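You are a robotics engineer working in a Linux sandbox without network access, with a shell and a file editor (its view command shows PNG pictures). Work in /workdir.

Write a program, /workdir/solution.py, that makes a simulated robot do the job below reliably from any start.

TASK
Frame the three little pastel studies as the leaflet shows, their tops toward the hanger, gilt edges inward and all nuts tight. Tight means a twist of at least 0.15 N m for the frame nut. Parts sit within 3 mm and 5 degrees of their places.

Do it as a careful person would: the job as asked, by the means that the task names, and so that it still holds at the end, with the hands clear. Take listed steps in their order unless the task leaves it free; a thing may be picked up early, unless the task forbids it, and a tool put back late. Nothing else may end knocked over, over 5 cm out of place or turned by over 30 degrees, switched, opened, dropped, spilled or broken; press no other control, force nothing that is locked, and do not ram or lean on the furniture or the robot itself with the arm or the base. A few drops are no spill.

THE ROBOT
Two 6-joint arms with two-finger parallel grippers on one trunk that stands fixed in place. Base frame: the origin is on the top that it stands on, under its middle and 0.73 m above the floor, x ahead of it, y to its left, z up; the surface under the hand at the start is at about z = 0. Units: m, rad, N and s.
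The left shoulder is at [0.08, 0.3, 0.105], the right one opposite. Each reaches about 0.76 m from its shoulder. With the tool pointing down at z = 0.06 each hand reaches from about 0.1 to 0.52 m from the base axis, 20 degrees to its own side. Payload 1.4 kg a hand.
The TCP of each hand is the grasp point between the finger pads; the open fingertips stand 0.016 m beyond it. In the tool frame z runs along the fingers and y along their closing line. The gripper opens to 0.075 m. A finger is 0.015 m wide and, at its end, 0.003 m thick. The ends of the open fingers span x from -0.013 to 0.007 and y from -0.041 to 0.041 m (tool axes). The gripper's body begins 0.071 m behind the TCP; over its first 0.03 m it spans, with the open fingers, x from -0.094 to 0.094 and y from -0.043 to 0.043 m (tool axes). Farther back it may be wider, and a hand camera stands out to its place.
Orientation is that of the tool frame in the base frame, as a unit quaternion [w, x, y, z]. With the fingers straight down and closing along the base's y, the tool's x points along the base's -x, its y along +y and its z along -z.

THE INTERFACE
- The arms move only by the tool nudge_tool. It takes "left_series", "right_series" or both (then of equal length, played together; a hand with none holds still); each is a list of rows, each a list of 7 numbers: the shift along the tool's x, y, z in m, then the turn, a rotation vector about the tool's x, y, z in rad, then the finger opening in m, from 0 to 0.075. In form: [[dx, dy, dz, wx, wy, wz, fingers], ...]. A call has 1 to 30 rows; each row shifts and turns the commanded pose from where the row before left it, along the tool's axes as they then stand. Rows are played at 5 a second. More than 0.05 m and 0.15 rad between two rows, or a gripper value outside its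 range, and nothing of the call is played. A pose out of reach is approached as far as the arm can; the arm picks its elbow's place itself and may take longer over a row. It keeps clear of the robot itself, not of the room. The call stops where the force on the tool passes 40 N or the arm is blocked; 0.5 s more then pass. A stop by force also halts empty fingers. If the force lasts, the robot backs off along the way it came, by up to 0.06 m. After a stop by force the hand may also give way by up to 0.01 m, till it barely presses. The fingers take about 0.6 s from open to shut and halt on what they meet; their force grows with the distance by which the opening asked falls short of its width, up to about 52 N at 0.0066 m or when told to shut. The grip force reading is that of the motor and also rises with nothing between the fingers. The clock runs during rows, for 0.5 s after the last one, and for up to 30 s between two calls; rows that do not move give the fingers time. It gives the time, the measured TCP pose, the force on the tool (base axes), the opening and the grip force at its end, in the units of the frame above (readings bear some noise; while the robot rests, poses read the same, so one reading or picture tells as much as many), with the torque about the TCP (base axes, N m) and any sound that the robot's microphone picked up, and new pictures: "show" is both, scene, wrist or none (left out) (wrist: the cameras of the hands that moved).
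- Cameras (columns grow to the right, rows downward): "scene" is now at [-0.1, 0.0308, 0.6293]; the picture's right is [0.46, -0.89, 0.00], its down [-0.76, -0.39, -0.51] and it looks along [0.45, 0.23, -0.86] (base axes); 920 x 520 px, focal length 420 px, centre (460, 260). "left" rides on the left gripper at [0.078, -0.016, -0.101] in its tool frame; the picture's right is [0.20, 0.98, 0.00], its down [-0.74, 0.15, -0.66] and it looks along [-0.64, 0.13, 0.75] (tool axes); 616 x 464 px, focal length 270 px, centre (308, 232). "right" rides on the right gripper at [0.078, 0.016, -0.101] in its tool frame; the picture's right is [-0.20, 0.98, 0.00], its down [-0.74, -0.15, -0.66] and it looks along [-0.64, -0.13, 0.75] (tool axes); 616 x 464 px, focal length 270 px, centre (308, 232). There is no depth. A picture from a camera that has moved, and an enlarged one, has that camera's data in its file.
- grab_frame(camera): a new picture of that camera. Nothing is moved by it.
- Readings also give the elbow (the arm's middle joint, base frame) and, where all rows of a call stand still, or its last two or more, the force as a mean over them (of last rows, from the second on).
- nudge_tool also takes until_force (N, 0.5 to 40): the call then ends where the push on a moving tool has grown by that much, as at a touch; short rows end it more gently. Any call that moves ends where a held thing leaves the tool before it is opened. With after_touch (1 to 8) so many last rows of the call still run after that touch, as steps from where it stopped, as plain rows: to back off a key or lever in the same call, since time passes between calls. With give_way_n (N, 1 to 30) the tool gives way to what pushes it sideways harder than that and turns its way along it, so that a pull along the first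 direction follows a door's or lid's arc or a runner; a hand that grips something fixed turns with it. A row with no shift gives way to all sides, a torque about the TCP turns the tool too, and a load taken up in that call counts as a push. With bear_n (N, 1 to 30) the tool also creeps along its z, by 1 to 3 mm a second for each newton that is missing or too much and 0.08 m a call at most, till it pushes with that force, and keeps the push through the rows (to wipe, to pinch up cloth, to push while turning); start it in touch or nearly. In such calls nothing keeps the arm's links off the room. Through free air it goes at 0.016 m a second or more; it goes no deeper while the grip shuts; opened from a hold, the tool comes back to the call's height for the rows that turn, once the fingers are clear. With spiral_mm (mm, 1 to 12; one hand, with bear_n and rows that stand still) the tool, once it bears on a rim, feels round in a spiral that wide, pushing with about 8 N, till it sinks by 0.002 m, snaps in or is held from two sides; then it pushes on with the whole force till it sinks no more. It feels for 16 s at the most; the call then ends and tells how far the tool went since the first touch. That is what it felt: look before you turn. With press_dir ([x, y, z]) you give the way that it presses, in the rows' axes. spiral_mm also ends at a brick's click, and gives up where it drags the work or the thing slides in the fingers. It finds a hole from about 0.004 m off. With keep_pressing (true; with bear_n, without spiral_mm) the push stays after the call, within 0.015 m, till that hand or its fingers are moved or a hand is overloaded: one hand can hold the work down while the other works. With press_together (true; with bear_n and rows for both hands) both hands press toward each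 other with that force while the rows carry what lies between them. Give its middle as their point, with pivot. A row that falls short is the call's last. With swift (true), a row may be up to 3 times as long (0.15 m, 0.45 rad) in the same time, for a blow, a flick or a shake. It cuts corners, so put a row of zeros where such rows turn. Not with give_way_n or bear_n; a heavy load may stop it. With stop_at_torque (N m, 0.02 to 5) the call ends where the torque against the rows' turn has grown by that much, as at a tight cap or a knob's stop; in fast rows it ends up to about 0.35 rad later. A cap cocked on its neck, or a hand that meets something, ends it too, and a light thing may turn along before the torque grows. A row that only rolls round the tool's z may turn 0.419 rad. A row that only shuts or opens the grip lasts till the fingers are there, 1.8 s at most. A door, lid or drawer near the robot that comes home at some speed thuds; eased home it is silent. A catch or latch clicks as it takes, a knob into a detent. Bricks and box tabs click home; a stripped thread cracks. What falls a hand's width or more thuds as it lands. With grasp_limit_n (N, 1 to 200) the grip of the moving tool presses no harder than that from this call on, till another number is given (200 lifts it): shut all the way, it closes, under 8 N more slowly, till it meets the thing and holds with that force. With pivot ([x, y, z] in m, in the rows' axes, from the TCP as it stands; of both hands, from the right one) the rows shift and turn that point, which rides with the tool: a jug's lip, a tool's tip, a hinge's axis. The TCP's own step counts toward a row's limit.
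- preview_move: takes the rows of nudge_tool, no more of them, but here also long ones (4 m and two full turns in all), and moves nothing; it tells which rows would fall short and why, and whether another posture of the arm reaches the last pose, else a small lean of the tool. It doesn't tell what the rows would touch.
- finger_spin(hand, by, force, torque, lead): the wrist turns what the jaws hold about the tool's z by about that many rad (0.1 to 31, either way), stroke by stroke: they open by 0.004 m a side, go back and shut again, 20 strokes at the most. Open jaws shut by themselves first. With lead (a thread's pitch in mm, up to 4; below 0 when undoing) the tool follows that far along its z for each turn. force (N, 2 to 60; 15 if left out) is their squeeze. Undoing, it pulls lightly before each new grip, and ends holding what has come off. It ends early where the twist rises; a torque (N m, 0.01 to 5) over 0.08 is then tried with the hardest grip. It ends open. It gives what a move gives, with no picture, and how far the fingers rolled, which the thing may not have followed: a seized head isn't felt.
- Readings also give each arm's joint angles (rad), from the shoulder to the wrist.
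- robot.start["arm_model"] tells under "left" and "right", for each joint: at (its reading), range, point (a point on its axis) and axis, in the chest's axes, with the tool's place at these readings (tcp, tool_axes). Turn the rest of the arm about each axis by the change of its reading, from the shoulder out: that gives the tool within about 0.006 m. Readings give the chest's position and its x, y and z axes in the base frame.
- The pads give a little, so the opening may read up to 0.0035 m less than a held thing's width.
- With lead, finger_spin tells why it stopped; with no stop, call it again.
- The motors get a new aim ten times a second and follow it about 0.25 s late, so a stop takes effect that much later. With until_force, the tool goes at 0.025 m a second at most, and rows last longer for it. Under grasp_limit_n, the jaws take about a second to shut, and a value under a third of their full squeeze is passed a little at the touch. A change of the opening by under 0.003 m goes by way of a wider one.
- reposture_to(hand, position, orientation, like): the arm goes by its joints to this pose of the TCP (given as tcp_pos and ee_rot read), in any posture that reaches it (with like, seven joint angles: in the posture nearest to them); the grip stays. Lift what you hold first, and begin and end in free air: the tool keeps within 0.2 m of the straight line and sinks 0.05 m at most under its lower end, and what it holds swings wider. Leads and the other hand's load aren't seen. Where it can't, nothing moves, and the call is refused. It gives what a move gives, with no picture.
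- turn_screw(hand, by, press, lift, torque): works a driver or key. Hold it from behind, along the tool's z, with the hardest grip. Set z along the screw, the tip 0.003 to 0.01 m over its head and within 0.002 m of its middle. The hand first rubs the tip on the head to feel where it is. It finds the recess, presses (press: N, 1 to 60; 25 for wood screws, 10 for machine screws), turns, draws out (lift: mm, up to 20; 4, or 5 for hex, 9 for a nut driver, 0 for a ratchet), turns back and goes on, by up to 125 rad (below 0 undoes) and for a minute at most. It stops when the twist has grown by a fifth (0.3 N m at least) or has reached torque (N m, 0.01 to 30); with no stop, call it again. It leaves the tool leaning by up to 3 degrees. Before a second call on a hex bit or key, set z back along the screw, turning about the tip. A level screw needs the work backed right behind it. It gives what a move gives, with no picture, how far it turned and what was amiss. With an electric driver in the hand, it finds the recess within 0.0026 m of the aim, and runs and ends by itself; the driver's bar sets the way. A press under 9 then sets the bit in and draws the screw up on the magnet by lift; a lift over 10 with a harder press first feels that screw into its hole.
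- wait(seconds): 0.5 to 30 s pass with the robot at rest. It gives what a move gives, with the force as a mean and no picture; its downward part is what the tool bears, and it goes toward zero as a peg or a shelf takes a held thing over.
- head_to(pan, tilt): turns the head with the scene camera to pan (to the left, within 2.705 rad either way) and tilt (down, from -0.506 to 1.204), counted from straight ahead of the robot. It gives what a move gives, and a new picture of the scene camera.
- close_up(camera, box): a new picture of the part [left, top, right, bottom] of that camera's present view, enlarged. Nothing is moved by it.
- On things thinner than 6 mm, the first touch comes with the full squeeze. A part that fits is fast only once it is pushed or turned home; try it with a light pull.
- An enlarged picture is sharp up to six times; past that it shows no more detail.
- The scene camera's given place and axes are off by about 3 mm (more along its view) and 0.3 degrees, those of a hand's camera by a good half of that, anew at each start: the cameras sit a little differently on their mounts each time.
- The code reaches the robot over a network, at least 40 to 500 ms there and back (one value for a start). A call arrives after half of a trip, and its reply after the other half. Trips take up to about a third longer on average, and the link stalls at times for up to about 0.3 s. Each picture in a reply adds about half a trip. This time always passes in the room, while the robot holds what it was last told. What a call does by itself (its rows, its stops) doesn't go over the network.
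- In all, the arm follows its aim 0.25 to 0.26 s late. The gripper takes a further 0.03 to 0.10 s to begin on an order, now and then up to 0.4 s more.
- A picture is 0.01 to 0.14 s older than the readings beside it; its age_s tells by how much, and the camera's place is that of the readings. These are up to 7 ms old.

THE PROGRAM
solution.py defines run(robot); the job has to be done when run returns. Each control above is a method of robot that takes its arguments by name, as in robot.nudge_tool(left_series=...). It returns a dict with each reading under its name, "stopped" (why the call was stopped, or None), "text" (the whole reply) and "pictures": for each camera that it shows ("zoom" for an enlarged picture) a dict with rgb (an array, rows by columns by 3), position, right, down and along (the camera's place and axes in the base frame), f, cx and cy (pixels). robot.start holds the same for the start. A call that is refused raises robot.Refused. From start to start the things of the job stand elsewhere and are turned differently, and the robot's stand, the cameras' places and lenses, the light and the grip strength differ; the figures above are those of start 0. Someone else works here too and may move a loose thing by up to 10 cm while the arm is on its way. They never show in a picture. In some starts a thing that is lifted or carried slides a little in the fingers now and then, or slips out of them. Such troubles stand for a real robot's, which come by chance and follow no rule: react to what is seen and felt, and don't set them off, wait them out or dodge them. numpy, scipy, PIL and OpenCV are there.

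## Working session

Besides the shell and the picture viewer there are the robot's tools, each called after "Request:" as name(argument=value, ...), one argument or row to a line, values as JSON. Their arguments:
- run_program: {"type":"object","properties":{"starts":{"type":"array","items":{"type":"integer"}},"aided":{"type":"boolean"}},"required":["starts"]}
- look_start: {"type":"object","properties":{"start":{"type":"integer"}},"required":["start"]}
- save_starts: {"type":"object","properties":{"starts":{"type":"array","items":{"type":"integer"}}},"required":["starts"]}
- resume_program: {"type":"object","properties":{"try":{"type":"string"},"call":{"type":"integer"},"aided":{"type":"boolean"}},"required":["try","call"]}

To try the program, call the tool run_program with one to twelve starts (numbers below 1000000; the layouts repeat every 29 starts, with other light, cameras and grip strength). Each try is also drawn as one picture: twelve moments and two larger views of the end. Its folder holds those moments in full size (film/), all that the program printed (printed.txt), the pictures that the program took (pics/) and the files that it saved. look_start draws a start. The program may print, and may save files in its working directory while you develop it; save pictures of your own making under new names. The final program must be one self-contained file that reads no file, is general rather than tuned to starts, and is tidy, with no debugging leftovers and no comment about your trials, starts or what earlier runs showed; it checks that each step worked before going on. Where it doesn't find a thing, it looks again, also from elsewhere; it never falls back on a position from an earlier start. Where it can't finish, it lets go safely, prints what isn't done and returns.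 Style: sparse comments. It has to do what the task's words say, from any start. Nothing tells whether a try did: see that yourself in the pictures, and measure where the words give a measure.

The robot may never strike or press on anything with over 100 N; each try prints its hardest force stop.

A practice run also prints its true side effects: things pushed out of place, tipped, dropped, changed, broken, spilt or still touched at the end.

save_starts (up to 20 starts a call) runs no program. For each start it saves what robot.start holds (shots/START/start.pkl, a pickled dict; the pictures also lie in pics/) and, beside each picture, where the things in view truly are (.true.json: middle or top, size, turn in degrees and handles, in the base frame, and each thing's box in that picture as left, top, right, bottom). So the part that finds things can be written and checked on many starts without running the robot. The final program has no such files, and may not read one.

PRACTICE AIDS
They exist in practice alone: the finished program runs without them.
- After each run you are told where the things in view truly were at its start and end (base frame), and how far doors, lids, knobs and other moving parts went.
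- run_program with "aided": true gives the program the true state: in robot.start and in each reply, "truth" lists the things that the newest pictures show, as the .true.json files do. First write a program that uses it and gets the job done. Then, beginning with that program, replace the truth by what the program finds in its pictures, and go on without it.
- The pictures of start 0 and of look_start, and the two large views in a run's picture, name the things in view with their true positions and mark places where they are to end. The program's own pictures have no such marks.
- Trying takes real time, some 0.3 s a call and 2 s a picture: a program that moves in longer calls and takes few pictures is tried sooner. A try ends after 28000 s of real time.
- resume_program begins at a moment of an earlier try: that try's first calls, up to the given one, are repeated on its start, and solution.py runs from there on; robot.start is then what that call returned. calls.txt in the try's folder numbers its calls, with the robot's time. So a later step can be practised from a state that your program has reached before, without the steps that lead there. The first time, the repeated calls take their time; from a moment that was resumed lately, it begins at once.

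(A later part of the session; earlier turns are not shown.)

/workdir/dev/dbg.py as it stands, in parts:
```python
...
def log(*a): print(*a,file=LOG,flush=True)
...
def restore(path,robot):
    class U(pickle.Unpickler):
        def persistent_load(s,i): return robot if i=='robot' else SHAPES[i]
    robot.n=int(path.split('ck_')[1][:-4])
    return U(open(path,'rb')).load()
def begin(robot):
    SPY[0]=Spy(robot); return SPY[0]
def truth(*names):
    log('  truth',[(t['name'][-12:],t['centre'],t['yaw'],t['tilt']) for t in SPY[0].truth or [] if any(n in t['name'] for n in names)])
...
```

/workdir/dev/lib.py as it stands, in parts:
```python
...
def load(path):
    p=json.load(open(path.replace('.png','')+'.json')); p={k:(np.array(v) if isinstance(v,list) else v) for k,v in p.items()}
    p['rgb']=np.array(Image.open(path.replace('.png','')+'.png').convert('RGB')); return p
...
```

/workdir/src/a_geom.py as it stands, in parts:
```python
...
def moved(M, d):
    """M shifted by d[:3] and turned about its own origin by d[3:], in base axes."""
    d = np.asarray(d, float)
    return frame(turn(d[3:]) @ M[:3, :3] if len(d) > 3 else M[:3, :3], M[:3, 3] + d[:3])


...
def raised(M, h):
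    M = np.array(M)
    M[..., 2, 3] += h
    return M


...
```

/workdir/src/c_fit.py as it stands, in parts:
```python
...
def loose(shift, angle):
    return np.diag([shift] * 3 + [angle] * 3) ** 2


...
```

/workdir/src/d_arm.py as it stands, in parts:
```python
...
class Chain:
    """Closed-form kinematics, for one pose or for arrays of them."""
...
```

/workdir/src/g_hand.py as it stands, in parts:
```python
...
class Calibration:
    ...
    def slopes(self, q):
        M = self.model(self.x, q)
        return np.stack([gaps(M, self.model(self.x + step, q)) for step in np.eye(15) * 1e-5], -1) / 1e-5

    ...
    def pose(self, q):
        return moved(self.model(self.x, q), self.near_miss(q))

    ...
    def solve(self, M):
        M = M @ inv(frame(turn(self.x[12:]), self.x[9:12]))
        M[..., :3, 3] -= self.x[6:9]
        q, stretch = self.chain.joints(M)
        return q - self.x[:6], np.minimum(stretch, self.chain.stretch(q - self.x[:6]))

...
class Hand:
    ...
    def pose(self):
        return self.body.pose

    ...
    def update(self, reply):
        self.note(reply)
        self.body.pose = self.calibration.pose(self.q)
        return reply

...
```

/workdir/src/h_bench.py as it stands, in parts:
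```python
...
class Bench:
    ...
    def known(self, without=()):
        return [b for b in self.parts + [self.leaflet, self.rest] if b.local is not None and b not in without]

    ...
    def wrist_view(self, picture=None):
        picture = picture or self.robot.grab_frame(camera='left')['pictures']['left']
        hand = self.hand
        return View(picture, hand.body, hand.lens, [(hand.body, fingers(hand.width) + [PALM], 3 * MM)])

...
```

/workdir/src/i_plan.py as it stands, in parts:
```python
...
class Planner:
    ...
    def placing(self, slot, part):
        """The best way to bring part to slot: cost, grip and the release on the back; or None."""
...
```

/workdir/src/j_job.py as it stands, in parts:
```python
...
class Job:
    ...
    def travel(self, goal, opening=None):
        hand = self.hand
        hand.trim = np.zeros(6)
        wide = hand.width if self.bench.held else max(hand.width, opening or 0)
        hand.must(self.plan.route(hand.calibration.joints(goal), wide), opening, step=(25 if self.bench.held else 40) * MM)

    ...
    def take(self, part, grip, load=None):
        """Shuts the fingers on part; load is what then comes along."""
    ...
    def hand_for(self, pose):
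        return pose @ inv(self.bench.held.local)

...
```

View /tmp/m1.png

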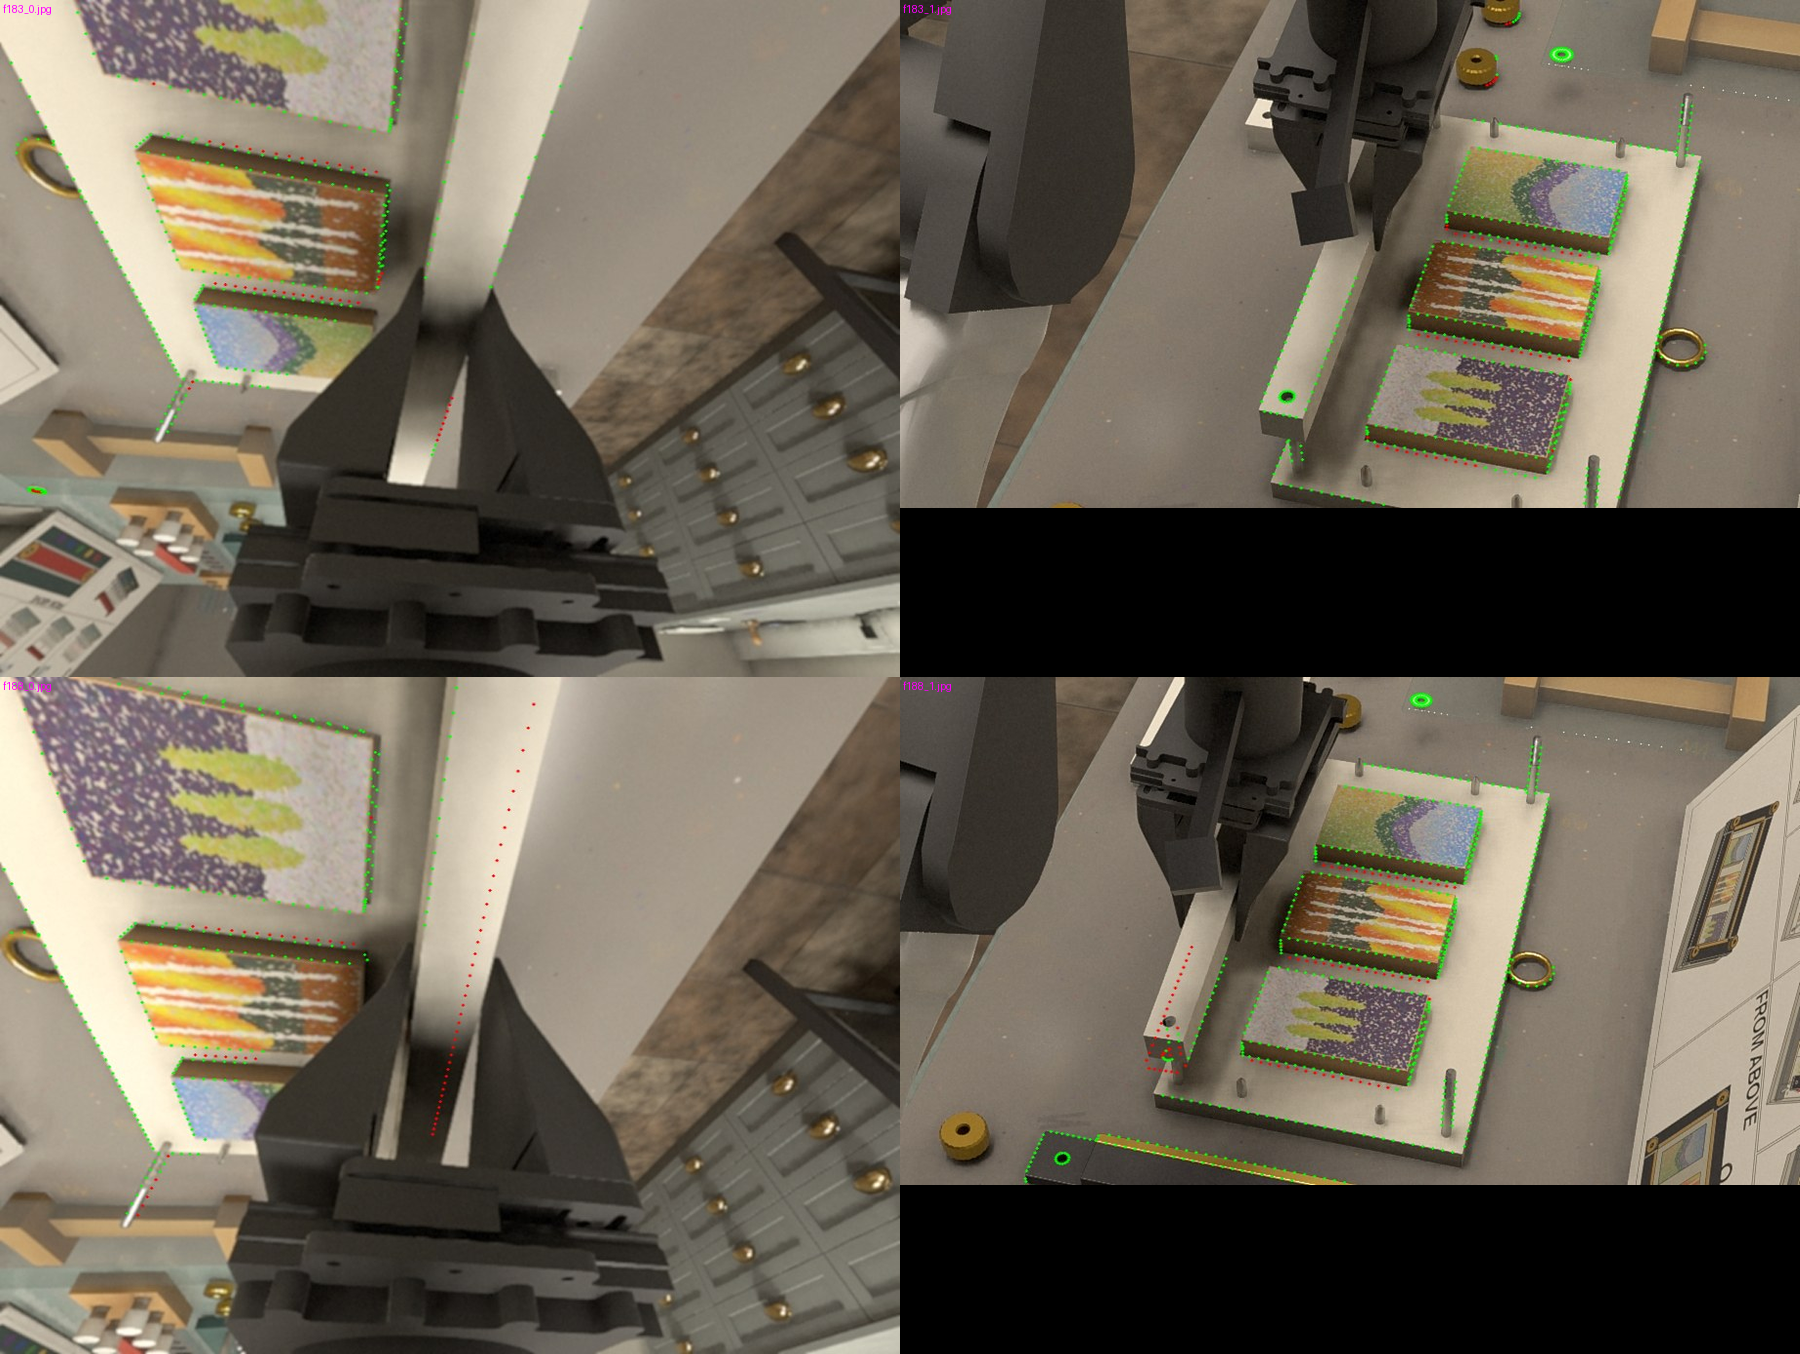

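View /tmp/m.png

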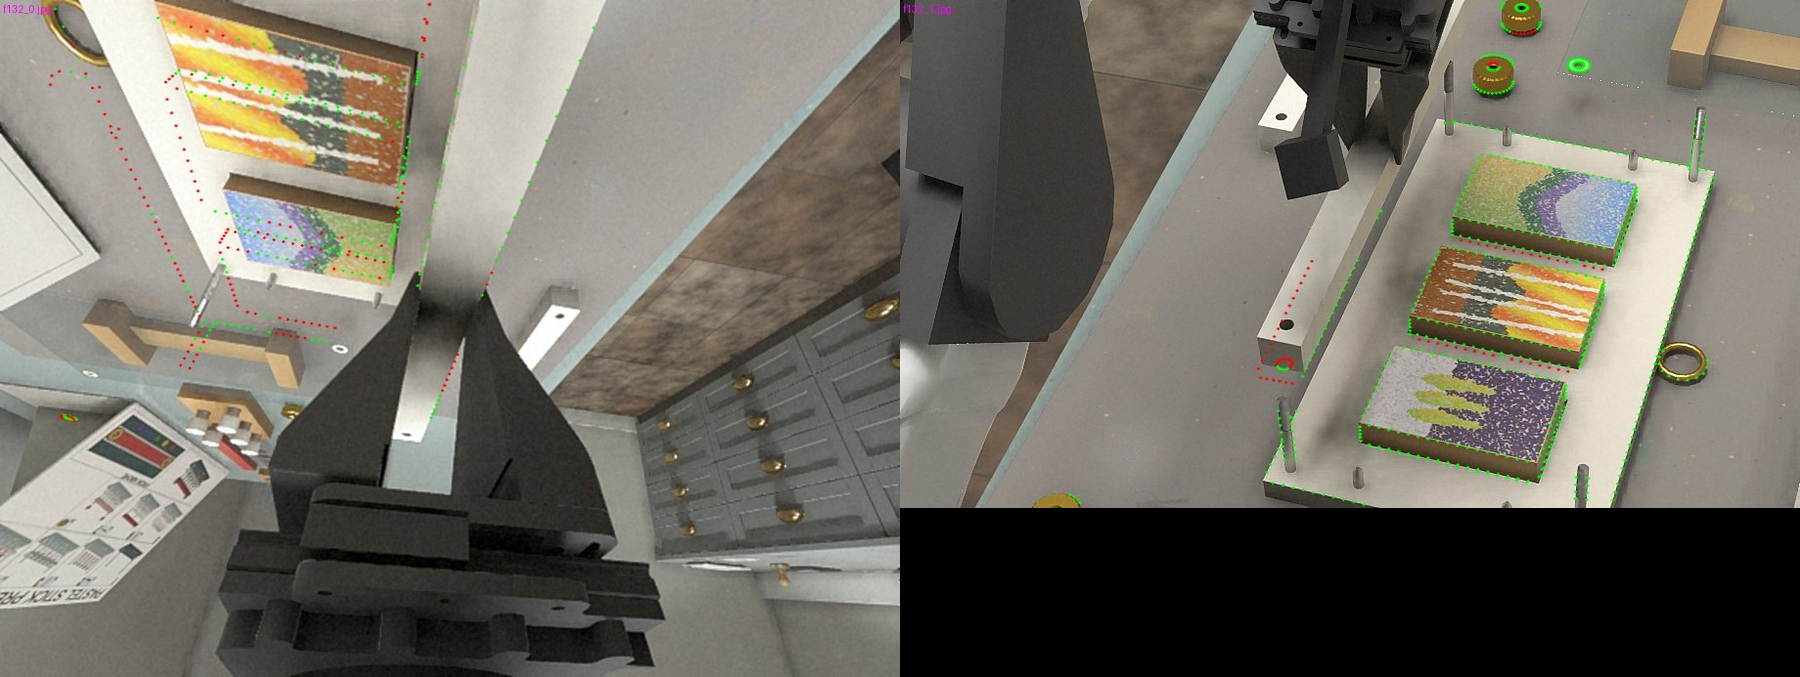

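```bash
cd /workdir/dev; cat > ana.py <<'EOF'
from lib import *
import sys
run=sys.argv[1]; lo,hi=int(sys.argv[2]),int(sys.argv[3])
st=pickle.load(open('/workdir/shots/0/start.pkl','rb')); ch=Chain(st)
for l in open(f'/workdir/runs/{run}/moves.txt'):
    m=json.loads(l)
    if lo<=m['n']<=hi:
        a0,q0,a,q=(np.array(m[k]) for k in('a0','q0','a','q'))
        f=lambda v:' '.join('%6.2f'%x for x in v)
        print(m['n'],'%-18s'%m['by'][:18],'da',f((a-a0)/DEG),'| dq',f((q-q0)/DEG),'| err',f((q-a)/DEG),'| xyz',f(gap(ch.pose(a),ch.pose(q))[:3]*1e3),'| F',f(m['f']))
EOF
python3 ana.py 013_start6 120 135; python3 ana.py 013_start0 130 190; cat ../runs/013_start6/pics/$(ls ../runs/013_start6/pics | grep left.json | tail -1); tail -5 ../runs/013_start6/calls.txt
```

```text
121 travel/reach_for   da  -0.92  41.39 -61.69  30.18  -1.51  -1.08 | dq  -0.76  40.59 -59.81  28.16  -1.30  -1.17 | err  -0.18  -0.66   2.53  -2.43  -0.21  -0.15 | xyz   0.98   1.02  -5.52 | F -10.70   0.70  -3.50
124 go/reach_for       da  -0.32   1.58   3.19  -5.12  -0.53  -0.14 | dq  -0.02   1.83   0.88  -2.65  -0.30  -0.02 | err   0.12  -0.40   0.22   0.04   0.02  -0.04 | xyz  -0.75  -1.00   2.30 | F  -5.90   0.60  -0.30
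125 settle/reach_for   da   0.00  -0.02   0.49  -0.47   0.00   0.00 | dq  -0.01   0.25  -0.34  -0.08  -0.01  -0.01 | err   0.11  -0.13  -0.61   0.42   0.01  -0.05 | xyz   0.78  -1.00   4.01 | F   0.60   0.70   1.50
126 settle/reach_for   da  -0.07   0.06   0.85  -0.72  -0.01   0.03 | dq  -0.03   0.25   1.89  -1.28  -0.01  -0.03 | err   0.14   0.06   0.42  -0.13   0.00  -0.11 | xyz  -1.37  -1.11  -2.69 | F   6.30  -0.80   1.90
127 settle/reach_for   da  -0.05  -0.08  -0.47   0.23   0.00   0.05 | dq  -0.18  -0.33  -0.85   0.33  -0.21   0.05 | err   0.01  -0.19   0.04  -0.03  -0.21  -0.11 | xyz   0.12  -0.62   1.45 | F   3.20  -0.20  -2.50
128 grip/take          da   0.00   0.00   0.00   0.00   0.00   0.00 | dq   0.00   0.12   0.04  -0.16   0.11   0.00 | err   0.01  -0.07   0.08  -0.19  -0.09  -0.11 | xyz   0.52  -0.32   0.35 | F   3.20  -0.10   1.30
129 go/place           da  -0.04   0.24  -3.07   2.70   0.03  -0.01 | dq  -0.09   0.18  -2.75   2.57  -0.01  -0.03 | err  -0.04  -0.13   0.40  -0.33  -0.13  -0.13 | xyz  -0.11   0.08  -0.72 | F -15.40   0.40  -5.00
130 travel/bring_over  da   7.37 -14.69  11.29   3.51   1.99   6.79 | dq   7.02 -13.97  11.29   4.68   1.48   6.67 | err  -0.39   0.59   0.40   0.85  -0.64  -0.25 | xyz  -4.52   2.49  -7.60 | F  12.00  -3.30   3.40
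130 settle/reach_for   da  -0.08   0.32   0.31  -0.46  -0.24   0.01 | dq  -0.17   0.38   0.28  -0.49  -0.41  -0.05 | err   0.06  -0.46   0.19  -0.01   0.24  -0.07 | xyz  -0.16   0.27   2.80 | F  -3.40  -0.50  -0.20
131 grip/take          da   0.00   0.00   0.00   0.00   0.00   0.00 | dq   0.02   0.25  -0.18   0.10   0.00   0.02 | err   0.08  -0.21   0.01   0.09   0.24  -0.05 | xyz  -0.16   0.07   1.60 | F  -3.80   0.40  -0.10
132 go/place           da   0.01   0.24  -2.97   2.85   0.00  -0.00 | dq   0.01   0.48  -2.98   2.62   0.00   0.01 | err   0.08   0.03  -0.01  -0.14   0.24  -0.04 | xyz   0.57   0.06  -0.25 | F  10.10  -1.20   1.50
133 travel/bring_over  da   6.51 -12.88   8.24   4.56   1.58   7.57 | dq   6.50 -12.07   7.56   5.44   1.09   7.42 | err   0.07   0.83  -0.69   0.74  -0.24  -0.19 | xyz  -0.87  -0.99  -2.91 | F   4.00  -0.60   0.50
136 settle/bring_over  da   0.54   1.29  -0.74   0.58   1.43   0.78 | dq   0.46  -0.04   0.49  -0.38   1.42   0.64 | err  -0.00  -0.51   0.54  -0.23  -0.24  -0.33 | xyz  -1.09  -0.28   1.31 | F  -0.40   0.50   0.30
137 settle/bring_over  da   0.00   0.24   0.23  -0.36   0.15   0.20 | dq   0.01   0.40  -0.03  -0.02   0.17   0.29 | err   0.00  -0.35   0.27   0.11  -0.22  -0.23 | xyz  -1.54  -0.24   1.39 | F  -1.70   0.20  -0.60
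138 settle/bring_over  da  -0.00  -0.03   0.58  -0.64   0.04   0.02 | dq  -0.00  -0.03   0.41  -0.72  -0.00  -0.00 | err   0.00  -0.36   0.10   0.04  -0.26  -0.26 | xyz  -0.57  -0.49   2.16 | F   2.60  -0.50   1.20
139 settle/bring_over  da   0.00   0.01   0.12  -0.01   0.04   0.02 | dq   0.00  -0.00   0.03  -0.02   0.00   0.00 | err   0.00  -0.37   0.01   0.03  -0.30  -0.28 | xyz  -0.21  -0.65   2.66 | F   0.60  -0.40   1.30
140 settle/bring_over  da   0.00   0.02   0.10   0.00   0.04   0.02 | dq  -0.02  -0.22   0.45  -0.46  -0.00  -0.02 | err  -0.02  -0.61   0.37  -0.44  -0.35  -0.32 | xyz   0.46  -0.72   2.80 | F   6.80  -0.80   3.70
141 settle/bring_over  da   0.01   0.15  -0.17   0.28   0.04   0.03 | dq   0.07  -0.03   0.00   0.03   0.01   0.07 | err   0.04  -0.79   0.54  -0.69  -0.38  -0.29 | xyz   0.81  -1.32   3.30 | F   7.90   0.60   1.60
142 settle/bring_over  da  -0.03   0.17  -0.17   0.26   0.04  -0.01 | dq  -0.05   0.47  -0.77   0.65   0.11  -0.05 | err   0.02  -0.49  -0.05  -0.30  -0.32  -0.33 | xyz   1.44  -1.03   3.71 | F  -3.70   0.70  -0.80
143 settle/bring_over  da   0.00  -0.11   0.29  -0.13  -0.03   0.02 | dq   0.01   0.01  -0.04   0.03   0.00   0.01 | err   0.03  -0.36  -0.38  -0.15  -0.29  -0.34 | xyz   1.99  -1.12   4.23 | F  -2.30   1.20  -0.10
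144 settle/bring_over  da  -0.01  -0.12   0.31  -0.14  -0.03   0.02 | dq  -0.01   0.02  -0.01  -0.01  -0.00  -0.01 | err   0.02  -0.22  -0.70  -0.01  -0.26  -0.38 | xyz   2.64  -1.06   4.61 | F   0.70   0.50   1.90
147 settle/bring_over  da   0.18   0.17  -0.04   0.20   0.36  -0.03 | dq   0.01  -0.20   0.44  -0.41   0.00   0.01 | err  -0.15  -0.59  -0.22  -0.63  -0.62  -0.34 | xyz   3.55  -1.02   5.12 | F  -2.70   1.10  -0.10
148 settle/bring_over  da   0.10   0.17  -0.16   0.31   0.21  -0.01 | dq   0.21   0.13  -0.12   0.10   0.57  -0.02 | err  -0.04  -0.62  -0.17  -0.84  -0.26  -0.35 | xyz   4.33  -0.89   5.07 | F  -0.90   0.30   1.30
149 settle/bring_over  da  -0.02   0.09  -0.09   0.25  -0.14  -0.00 | dq  -0.01  -0.00   0.01  -0.00  -0.00  -0.01 | err  -0.03  -0.71  -0.07  -1.10  -0.13  -0.36 | xyz   5.11  -0.69   5.24 | F   1.10   0.10   2.00
150 settle/bring_over  da  -0.02   0.09  -0.10   0.26  -0.13   0.01 | dq   0.04   0.01  -0.08   0.07  -0.12  -0.02 | err   0.02  -0.79  -0.06  -1.29  -0.11  -0.39 | xyz   5.79  -1.13   5.69 | F   4.80  -0.70   2.00
151 settle/bring_over  da  -0.04   0.08  -0.05   0.21  -0.06   0.02 | dq  -0.06  -0.06   0.15  -0.09  -0.00  -0.01 | err  -0.01  -0.94   0.14  -1.59  -0.05  -0.41 | xyz   6.42  -0.83   5.83 | F  -1.40   0.40   0.20
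152 settle/bring_over  da   0.00   0.12  -0.14   0.27  -0.06   0.02 | dq  -0.05   0.32  -0.58   0.54   0.01   0.06 | err  -0.06  -0.74  -0.30  -1.31   0.02  -0.37 | xyz   6.98  -0.33   6.24 | F  -2.30   1.50   0.10
153 settle/bring_over  da   0.03  -0.07   0.21  -0.06  -0.07  -0.01 | dq   0.07   0.03  -0.04   0.02  -0.01  -0.05 | err  -0.02  -0.64  -0.55  -1.24   0.08  -0.40 | xyz   7.59  -0.50   6.59 | F   1.40  -0.10   1.40
154 settle/bring_over  da  -0.01  -0.09   0.24  -0.07  -0.06   0.01 | dq   0.06  -0.24   0.42  -0.41   0.01   0.06 | err   0.05  -0.79  -0.37  -1.57   0.16  -0.36 | xyz   8.30  -0.96   6.84 | F  11.60  -0.80   5.30
155 settle/bring_over  da  -0.04   0.06  -0.02   0.17  -0.07  -0.02 | dq  -0.04   0.13  -0.03   0.13  -0.01  -0.04 | err   0.05  -0.71  -0.38  -1.62   0.22  -0.38 | xyz   8.56  -0.82   6.31 | F   1.00   0.20   2.40
158 settle/bring_over  da   0.07   0.62  -1.02   1.11   0.02   0.02 | dq  -0.10   0.12  -0.20   0.36  -0.06   0.01 | err  -0.12  -1.21   0.44  -2.37   0.14  -0.38 | xyz   8.89   0.19   6.15 | F -12.50   1.60  -2.60
159 settle/bring_over  da   0.09   0.29  -0.49   0.49   0.02   0.00 | dq  -0.03   0.57  -1.10   0.93   0.17  -0.03 | err  -0.24  -0.93  -0.17  -1.92   0.29  -0.41 | xyz   9.47   1.48   6.70 | F -12.70   1.80  -2.10
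160 settle/bring_over  da   0.11  -0.05   0.17  -0.07  -0.08   0.02 | dq   0.19  -0.17   0.21  -0.27  -0.11   0.13 | err  -0.16  -1.04  -0.13  -2.12   0.26  -0.30 | xyz  10.07   0.58   7.32 | F  -0.70   0.40   1.10
161 settle/bring_over  da  -0.00   0.05   0.04   0.09  -0.01  -0.06 | dq  -0.01   0.01   0.07  -0.08  -0.00  -0.01 | err  -0.18  -1.07  -0.10  -2.29   0.27  -0.26 | xyz  10.74   0.56   7.38 | F   1.70   0.00   2.40
162 settle/bring_over  da   0.01   0.04   0.00   0.14  -0.01  -0.05 | dq   0.05   0.15  -0.24   0.38  -0.05   0.05 | err  -0.14  -0.96  -0.35  -2.05   0.23  -0.16 | xyz  10.56   0.10   7.60 | F   1.00  -0.10   1.20
163 settle/bring_over  da  -0.02  -0.05   0.15  -0.09   0.02  -0.08 | dq  -0.05  -0.12   0.23  -0.40   0.00  -0.10 | err  -0.16  -1.03  -0.26  -2.36   0.22  -0.19 | xyz  11.60   0.10   7.66 | F   2.80  -1.10   2.30
164 settle/bring_over  da   0.01   0.02   0.01   0.15   0.02  -0.01 | dq   0.12   0.11   0.06   0.29   0.28  -0.05 | err  -0.05  -0.94  -0.21  -2.23   0.48  -0.23 | xyz  10.78   0.18   6.76 | F -11.80   1.00  -2.60
167 settle/bring_over  da   0.05   0.91  -1.57   1.58  -0.00  -0.07 | dq  -0.01   0.57  -1.21   0.98  -0.12  -0.01 | err  -0.10  -1.29   0.15  -2.82   0.36  -0.17 | xyz  12.00  -0.01   7.43 | F  -3.20   1.40   0.70
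168 settle/bring_over  da   0.01   0.19  -0.23   0.35   0.01  -0.03 | dq  -0.01   0.07  -0.16   0.09   0.01   0.10 | err  -0.12  -1.41   0.22  -3.07   0.37  -0.03 | xyz  12.86  -0.12   7.88 | F  -0.90  -0.90   2.60
169 settle/bring_over  da   0.01   0.15  -0.13   0.29   0.00  -0.09 | dq  -0.01   0.21  -0.34   0.36  -0.00  -0.01 | err  -0.14  -1.35   0.02  -3.00   0.37   0.06 | xyz  13.35  -0.13   8.25 | F  -3.80   1.50   1.30
170 settle/bring_over  da   0.02   0.03   0.07   0.07   0.00  -0.09 | dq   0.02   0.31  -0.37   0.35   0.00   0.02 | err  -0.14  -1.07  -0.42  -2.73   0.37   0.17 | xyz  13.76  -0.28   8.05 | F  -3.70   1.60   0.40
171 settle/bring_over  da   0.01  -0.16   0.29  -0.13   0.00  -0.10 | dq   0.00   0.01  -0.06   0.05   0.00   0.00 | err  -0.15  -0.90  -0.76  -2.55   0.37   0.27 | xyz  14.25  -0.39   8.33 | F  -1.50   0.40   0.40
172 settle/bring_over  da   0.01  -0.16   0.32  -0.16   0.00  -0.10 | dq   0.04  -0.09   0.27  -0.41   0.22  -0.25 | err  -0.11  -0.83  -0.82  -2.80   0.59   0.12 | xyz  15.54  -0.11   7.94 | F  12.70  -2.60   6.10
173 settle/bring_over  da  -0.02  -0.11   0.16   0.08  -0.13   0.05 | dq  -0.08   0.02   0.27   0.11  -0.24   0.04 | err  -0.17  -0.70  -0.71  -2.77   0.48   0.11 | xyz  15.00   0.13   6.53 | F -11.40   0.90  -3.20
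174 settle/bring_over  da   0.03  -0.12  -0.00   0.02   0.01   0.02 | dq   0.06  -0.05  -0.18   0.46   0.01   0.12 | err  -0.14  -0.63  -0.89  -2.33   0.48   0.20 | xyz  13.75   0.02   6.89 | F  -4.80   0.60  -0.20
175 settle/bring_over  da  -0.01  -0.09   0.11  -0.26   0.01  -0.05 | dq   0.02  -0.18   0.36  -0.41   0.00   0.02 | err  -0.12  -0.72  -0.63  -2.48   0.47   0.27 | xyz  13.44  -0.17   6.51 | F   3.30  -1.00   3.10
176 go/thread          da  -0.02  -0.05   0.45  -0.51   0.01  -0.06 | dq  -0.09  -0.01   0.04  -0.03   0.00  -0.03 | err  -0.19  -0.68  -1.05  -2.00   0.47   0.29 | xyz  13.11   0.42   8.11 | F  -0.10  -0.20   3.80
177 go/thread          da   0.00  -0.06   0.55  -0.49   0.00  -0.00 | dq   0.04  -0.27   0.44  -0.46  -0.01  -0.01 | err  -0.15  -0.89  -1.17  -1.96   0.46   0.28 | xyz  13.46   0.02  10.11 | F   6.60  -0.40   5.70
178 go/thread          da   0.00  -0.05   0.54  -0.49   0.00  -0.00 | dq   0.00  -0.00   0.03  -0.02   0.00   0.00 | err  -0.15  -0.84  -1.68  -1.49   0.46   0.28 | xyz  13.51   0.01  12.02 | F   7.30  -1.60   6.70
179 go/thread          da  -0.00  -0.05   0.53  -0.49  -0.00   0.00 | dq  -0.02  -0.12   1.26  -0.91   0.01   0.09 | err  -0.17  -0.91  -0.96  -1.91   0.47   0.37 | xyz  12.66   0.30   9.42 | F  -8.60   0.90  -0.40
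180 go/thread          da  -0.00  -0.04   0.52  -0.48  -0.00   0.00 | dq   0.05  -0.13   0.28  -0.38  -0.01  -0.07 | err  -0.13  -1.00  -1.20  -1.81   0.46   0.30 | xyz  13.21  -0.11  11.12 | F   3.50  -0.40   3.50
181 go/thread          da  -0.00  -0.03   0.51  -0.48  -0.00   0.00 | dq   0.01   0.02   0.47  -0.49   0.00   0.01 | err  -0.12  -0.95  -1.24  -1.82   0.46   0.31 | xyz  13.45  -0.22  10.92 | F   1.90  -0.80   4.00
184 go/thread          da  -0.18   4.18   2.12  -3.46  -0.53  -0.32 | dq  -0.08   0.15   0.92  -1.06  -0.17  -0.02 | err  -0.02  -4.99  -2.45   0.58   0.83   0.60 | xyz  12.97   0.03  44.90 | F  -0.80   0.70  15.80
185 grip/let_go        da   0.00   0.00   0.00   0.00   0.00   0.00 | dq  -0.01   3.83   2.59  -0.63   0.05  -0.41 | err  -0.03  -1.16   0.14  -0.05   0.88   0.19 | xyz   1.47   2.43   7.40 | F   0.00   0.10   3.00
186 go/let_go          da   0.35  -0.72  -5.96   9.52   0.41   0.22 | dq   0.20   0.28  -5.45   8.83  -0.00  -0.26 | err  -0.19  -0.17   0.65  -0.73   0.47  -0.29 | xyz   0.99   2.77  -1.87 | F   1.30   0.80  -1.20
189 travel/reach_for   da  -3.21  -9.71  12.77 -15.71  -4.93  -0.63 | dq  -2.87  -9.18  11.99 -14.84  -5.11  -0.58 | err   0.16   0.36  -0.12   0.14   0.29  -0.23 | xyz  -0.34  -0.11  -2.11 | F  12.00  -3.20   3.90
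{"position": [0.4094, 0.2008, 0.1754], "right": [-0.125, 0.9879, -0.0911], "down": [0.4338, 0.137, 0.8905], "along": [0.8923, 0.0718, -0.4457], "f": 269.7, "cx": 308.0, "cy": 232.0, "age_s": 0.046}128 143.3 s nudge_tool
129 144.3 s nudge_tool
130 146.7 s nudge_tool
131 146.7 s grab_frame
132 146.8 s close_up
```

```bash
cd /workdir; cat > solution.py <<'EOF'
import sys; sys.path.insert(0,'/workdir/dev')
from dbg import *
def run(robot):
    robot=begin(robot); job=restore('/workdir/runs/013_start6/ck_120.pkl',robot); b=job.bench; h=b.hand; cal=h.calibration
    log('x',cal.x[:6]/DEG,cal.x[6:9]*1e3)
    slot=job.slots[4]; part=min((p for p in b.parts if p.shape is LONG_SPACER),key=lambda p:p.pose[0,3])
    c,grip,place=job.plan.placing(slot,part)
    def measure(tag):
        r=robot.grab_frame(camera='left'); keys=[k for k in r if k not in('text','pictures')]
        if tag=='first': log(keys, r['text'])
        if 'left_joint angles' in r: h.update(r)
        v=b.wrist_view(r['pictures']['left'])
        h.body.pose=cal.pose(h.q); D=loose(2*MM,0.5*DEG)
        J=cal.slopes(h.q)[:,:6]; D=D+J@np.diag(np.array([.5,.5,.5,4,2,1])*DEG)**2@J.T
        ps=[p for p in b.parts if p is not b.held]
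        fit([v],ps,b.known(),{h.body:D},30*MM,4000)
        q=cal.solve(h.pose)[0]
        sup=sum(p.support*p.seen for p in ps)/sum(p.seen for p in ps)
        log('M',tag,'q',(h.q/DEG).round(1),'true-read',((q-h.q)/DEG).round(2),'sup %.2f'%sup,'F',h.force,h.torque); h.body.pose=cal.pose(h.q)
    measure('first')
    job.take(part,grip); measure('gripped')
    h.go([raised(h.pose,12*MM)],step=8*MM); measure('lifted')
    over=job.hand_for(raised(b.back.pose@place,slot.entry+30*MM))
    job.travel(over); measure('over'); h.update(robot.wait(seconds=1.0)); measure('over1'); h.update(robot.wait(seconds=1.0)); measure('over2'); truth('long spacer')
    for p in (-5,-10,-5,0,5,10,5,0):
        h.go([moved(over,[0,0,0,0,p*DEG,0])],step=10*MM); h.update(robot.wait(seconds=0.5)); measure('pitch%d'%p)
    for z in (-0.01,0.01,0):
        h.go([raised(over,z)],step=10*MM); h.update(robot.wait(seconds=0.5)); measure('z%.3f'%z)
EOF
```

```text
(no output)
```

Request:
resume_program(
  try="013_start6",
  call=120,
  aided=true,
)

```text
start 6: the program crashed; ended at 163 s after 36 calls; force stops 2, the hardest at 40 N; side effects: pf long spacer1 is still touched; picture: runs/014_start6/film.png
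truly, at the start (base frame, m): frame back middle [0.519, 0.138, 0.039], turned 178.0 degrees; little hill study middle [0.412, 0.295, 0.017], turned 178.0 degrees; little birch study middle [0.568, 0.289, 0.017], turned 178.0 degrees; little pear study middle [0.49, 0.292, 0.017], turned 178.0 degrees; long spacer middle [0.755, 0.298, 0.018], turned 178.0 degrees; short spacer middle [0.224, 0.08, 0.018], turned -92.0 degrees; long moulding middle [0.339, 0.141, 0.016], turned -92.0 degrees; short moulding middle [0.231, 0.25, 0.016], turned -92.0 degrees; long spacer middle [0.753, 0.25, 0.018], turned 178.0 degrees; short spacer middle [0.169, 0.082, 0.018], turned -92.0 degrees; long moulding middle [0.283, 0.143, 0.016], turned -92.0 degrees; short moulding middle [0.176, 0.252, 0.016], turned -92.0 degrees; glazing sheet middle [0.765, 0.025, 0.036], turned -92.0 degrees; frame nut middle [0.766, 0.2, 0.016], turned 178.0 degrees; frame nut middle [0.706, 0.202, 0.016], turned 178.0 degrees; frame nut middle [0.345, 0.316, 0.016], turned 178.0 degrees
truly, at the end (base frame, m): frame back middle [0.519, 0.138, 0.039], turned 178.0 degrees; little hill study middle [0.593, 0.146, 0.026], turned 178.0 degrees; little birch study middle [0.519, 0.149, 0.026], turned 178.0 degrees; little pear study middle [0.446, 0.153, 0.026], turned 178.0 degrees; long spacer middle [0.755, 0.298, 0.018], turned 178.0 degrees; short spacer middle [0.224, 0.08, 0.018], turned -92.0 degrees; long moulding middle [0.339, 0.141, 0.016], turned -92.0 degrees; short moulding middle [0.231, 0.25, 0.016], turned -92.0 degrees; long spacer middle [0.59, 0.205, 0.073], turned 178.0 degrees; short spacer middle [0.169, 0.082, 0.018], turned -92.0 degrees; long moulding middle [0.283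, 0.143, 0.016], turned -92.0 degrees; short moulding middle [0.176, 0.252, 0.016], turned -92.0 degrees; glazing sheet middle [0.765, 0.025, 0.036], turned -92.0 degrees; frame nut middle [0.766, 0.2, 0.016], turned 178.0 degrees; frame nut middle [0.706, 0.202, 0.016], turned 178.0 degrees; drawing board middle [0.516, 0.074, 0.005], turned 178.0 degrees
Traceback (most recent call last):
  File "solution.py", line 26, in run
    h.go([moved(over,[0,0,0,0,p*DEG,0])],step=10*MM); h.update(robot.wait(seconds=0.5)); measure('pitch%d'%p)
    ~~~~^^^^^^^^^^^^^^^^^^^^^^^^^^^^^^^^^^^^^^^^^^^^
  File "/workdir/src/g_hand.py", line 130, in go
    self.must([self.calibration.joints(M) + self.trim for M in poses], opening, **options)
    ~~~~~~~~~^^^^^^^^^^^^^^^^^^^^^^^^^^^^^^^^^^^^^^^^^^^^^^^^^^^^^^^^^^^^^^^^^^^^^^^^^^^^^
  File "/workdir/src/g_hand.py", line 127, in must
    raise Trouble(f'the arm stopped: {stop}')
lib.Trouble: the arm stopped: stopped in row 1 (left hand): the force on the tool passed its limit at 40 N (the readings are from after the stop); the commanded pose is now the measured one
```

```bash
cd /workdir; grep -v '^ fit\|^      ' runs/014_start6/log.txt | cut -c1-330; cd dev; python3 ana.py 014_start6 120 170
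```

```text
x [-0.876   0.8448 -1.9046  9.5335 -0.8947  0.7596] [ 30.0915   4.3902 -15.1798]
['stopped', 'taken', 'truth'] taken
M first q [  5.2   4.8 114.1  28.1  92.4   1.8] true-read [ 0.07  0.19 -0.34  0.33 -0.02 -0.09] sup 0.93 F [-4.  0. -3.] [-0.01 -0.13  0.02]
around long spacer [0.4 -0.1 1.9 | -0.19 -0.42 0.01]
grip long spacer 0.019 [-0.4 -0.2 0.6 | -0.19 -0.08 -0.11]
M gripped q [ 4.5 47.6 56.2 52.2 91.2  0.6] true-read [ 0.09 -0.41  0.4   0.14  0.03  0.03] sup 0.94 F [-4.7  0.1  0.4] [ 0.01 -0.02  0.02]
M lifted q [ 4.5 47.7 53.3 54.8 91.3  0.7] true-read [ 0.06 -0.55  0.73 -0.11  0.    0.02] sup 0.94 F [-5.8  0.1 -1.9] [-0.02 -0.07  0.04]
M over q [11.3 35.  57.6 64.3 92.6  7.2] true-read [-0.17  0.6  -0.83  0.42 -0.01 -0.05] sup 0.90 F [2.6 0.3 1.2] [ 0.02  0.03 -0.05]
M over1 q [11.3 35.  57.7 64.3 92.6  7.3] true-read [-0.16  0.58 -0.82  0.4  -0.05 -0.11] sup 0.90 F [ 3.5 -0.5  0.4] [-0.03  0.02 -0.05]
M over2 q [11.3 35.  57.6 64.3 92.6  7.3] true-read [-0.17  0.59 -0.86  0.44 -0.05 -0.1 ] sup 0.90 F [ 3.4 -0.2  1. ] [ 0.    0.   -0.04]
  truth [('long spacer', [0.755, 0.298, 0.018], 178.0, 0), ('long spacer', [0.525, 0.219, 0.103], 178.0, 1)]
M pitch-5 q [11.7 28.5 67.4 55.5 93.6  7.5] true-read [-0.12  0.63 -1.05  0.52  0.05 -0.07] sup 0.90 F [5.1 0.4 2.2] [-0.04  0.03  0.02]
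M pitch-10 q [12.3 23.3 76.8 47.3 94.8  7.5] true-read [-0.16  0.51 -0.68  0.16 -0.01  0.01] sup 0.90 F [ 2.6 -0.5  0.9] [-0.05 -0.01  0.03]
M pitch-5 q [12.  28.  68.3 54.8 94.3  7.6] true-read [ 0.03  0.69 -1.22  0.58 -0.03 -0.2 ] sup 0.90 F [-1.6 -0.3 -1. ] [ 0.01 -0.07 -0.02]
M pitch0 q [11.5 34.2 58.2 63.4 93.1  7.5] true-read [-0.06  0.69 -1.23  0.68 -0.1  -0.2 ] sup 0.91 F [-2.9  0.7 -1.9] [ 0.   -0.06 -0.01]
M pitch5 q [11.1 41.  46.5 72.9 92.1  7.4] true-read [ 0.06 -0.06  0.25 -0.08  0.   -0.13] sup 0.91 F [-11.7   2.2  -5.8] [ 0.01 -0.13  0.03]
   #154 wait stopped= stopped (left hand): the force on the tool passed its limit at 40 N (the readings are from after the stop); the commanded pose is now the measured one stops so far: 1, the hardest at 40 N / stopped (left hand): the force on the tool passed its limit at 40 N (the readings are from after the stop); the comman
M pitch10 q [11.  49.1 31.4 61.5 91.4  7.4] true-read [-0.72  2.44 -4.63  4.46 -2.43 -1.81] sup 0.45 F [-21.6   3.9  -7.1] [-0.03 -0.47  0.04]
   #156 nudge_tool stopped= stopped in row 1 (left hand): the force on the tool passed its limit at 40 N (the readings are from after the stop); the commanded pose is now the measured one stops so far: 2, the hardest at 40 N / stopped in row 1 (left hand): the force on the tool passed its limit at 40 N (the readings are from aft
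122 travel/reach_for   da  -0.92  41.39 -61.69  30.18  -1.51  -1.08 | dq  -0.67  40.51 -59.74  28.17  -1.19  -1.19 | err  -0.08  -0.74   2.61  -2.42  -0.11  -0.17 | xyz   0.68   0.52  -5.22 | F -15.30   0.50  -5.10
125 go/reach_for       da  -0.11   1.77   3.15  -5.40   0.09  -0.01 | dq   0.00   1.98   1.09  -3.12   0.00   0.00 | err   0.03  -0.53   0.54  -0.15  -0.19  -0.15 | xyz  -1.12  -0.61   1.92 | F  -4.80   0.00  -0.70
126 settle/reach_for   da   0.00  -0.02   0.49  -0.47  -0.00  -0.00 | dq   0.11   0.06   0.67  -0.79  -0.02  -0.05 | err   0.14  -0.45   0.72  -0.47  -0.22  -0.21 | xyz  -0.67  -1.71   0.52 | F -10.80   1.80  -2.10
127 settle/reach_for   da  -0.08   0.25   0.05  -0.18   0.13   0.12 | dq  -0.18  -0.02   0.19  -0.39   0.05   0.22 | err   0.04  -0.72   0.85  -0.68  -0.29  -0.11 | xyz  -0.03  -1.14   2.44 | F  12.10  -2.10   3.30
128 grip/take          da   0.00   0.00   0.00   0.00   0.00   0.00 | dq   0.01   0.20  -0.10   0.24  -0.05  -0.11 | err   0.05  -0.52   0.75  -0.44  -0.35  -0.22 | xyz  -0.83  -1.24   0.94 | F  -4.70   0.10   0.40
130 go/run             da  -0.01   0.21  -2.99   2.95  -0.12  -0.10 | dq   0.04   0.17  -2.89   2.60   0.07   0.03 | err   0.09  -0.55   0.85  -0.79  -0.16  -0.08 | xyz   0.30  -1.28   1.08 | F  -5.80   0.10  -1.90
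132 travel/run         da   7.34 -14.05   5.75   8.17   1.91   6.95 | dq   6.82 -12.74   4.32   9.57   1.29   6.53 | err  -0.43   0.75  -0.58   0.61  -0.77  -0.50 | xyz   0.02   1.70  -3.53 | F   2.60   0.30   1.20
138 go/run             da   0.39  -6.01   9.99  -8.83   1.02   0.06 | dq   0.38  -6.53   9.84  -8.86   1.08   0.26 | err  -0.42   0.23  -0.71   0.56  -0.65  -0.23 | xyz   0.65   1.67   1.44 | F   9.60  -2.00   3.20
141 go/run             da   0.42  -5.24   8.66  -8.22   1.04  -0.02 | dq   0.63  -5.12   9.27  -8.16   1.09   0.12 | err  -0.22   0.41  -0.21   0.67  -0.67  -0.11 | xyz  -1.60   0.29  -3.12 | F  11.50  -2.40   2.60
144 go/run             da  -0.42   5.24  -8.66   8.22  -1.04   0.02 | dq  -0.36   4.81  -8.60   7.62  -0.64   0.10 | err  -0.21  -0.08   0.01   0.03  -0.17  -0.18 | xyz   0.05   1.37   0.54 | F  -9.80   2.00  -5.10
147 go/run             da  -0.39   6.01  -9.99   8.83  -1.02  -0.06 | dq  -0.30   6.27  -9.97   8.74  -1.09  -0.13 | err  -0.06   0.07   0.16  -0.19  -0.11  -0.20 | xyz   0.32   0.30  -1.23 | F -12.60   3.00  -6.00
150 go/run             da  -0.35   7.47 -12.77  10.25  -1.01  -0.14 | dq  -0.41   7.28 -12.73   9.80  -1.11  -0.18 | err  -0.28  -0.20   0.09  -0.73  -0.32  -0.22 | xyz   2.96   1.01   1.66 | F -12.50   2.30  -6.00
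153 go/run             da  -0.29  15.87 -29.71  19.01  -1.02  -0.22 | dq  -0.10   9.99 -18.38  -3.48  -1.00  -0.03 | err  -0.07  -6.62  12.39 -23.52  -0.23  -0.01 | xyz  66.33 -13.01  18.32 | F  -0.20   0.50  -5.40
156 go/run             da   0.01  -7.36  18.31 -31.46   0.21   0.06 | dq   0.11   1.08   2.60  -0.01   0.11  -0.00 | err   0.00   0.00   0.00   0.00   0.00   0.00 | xyz   0.00   0.00   0.00 | F  -2.60   1.00  -1.70
```

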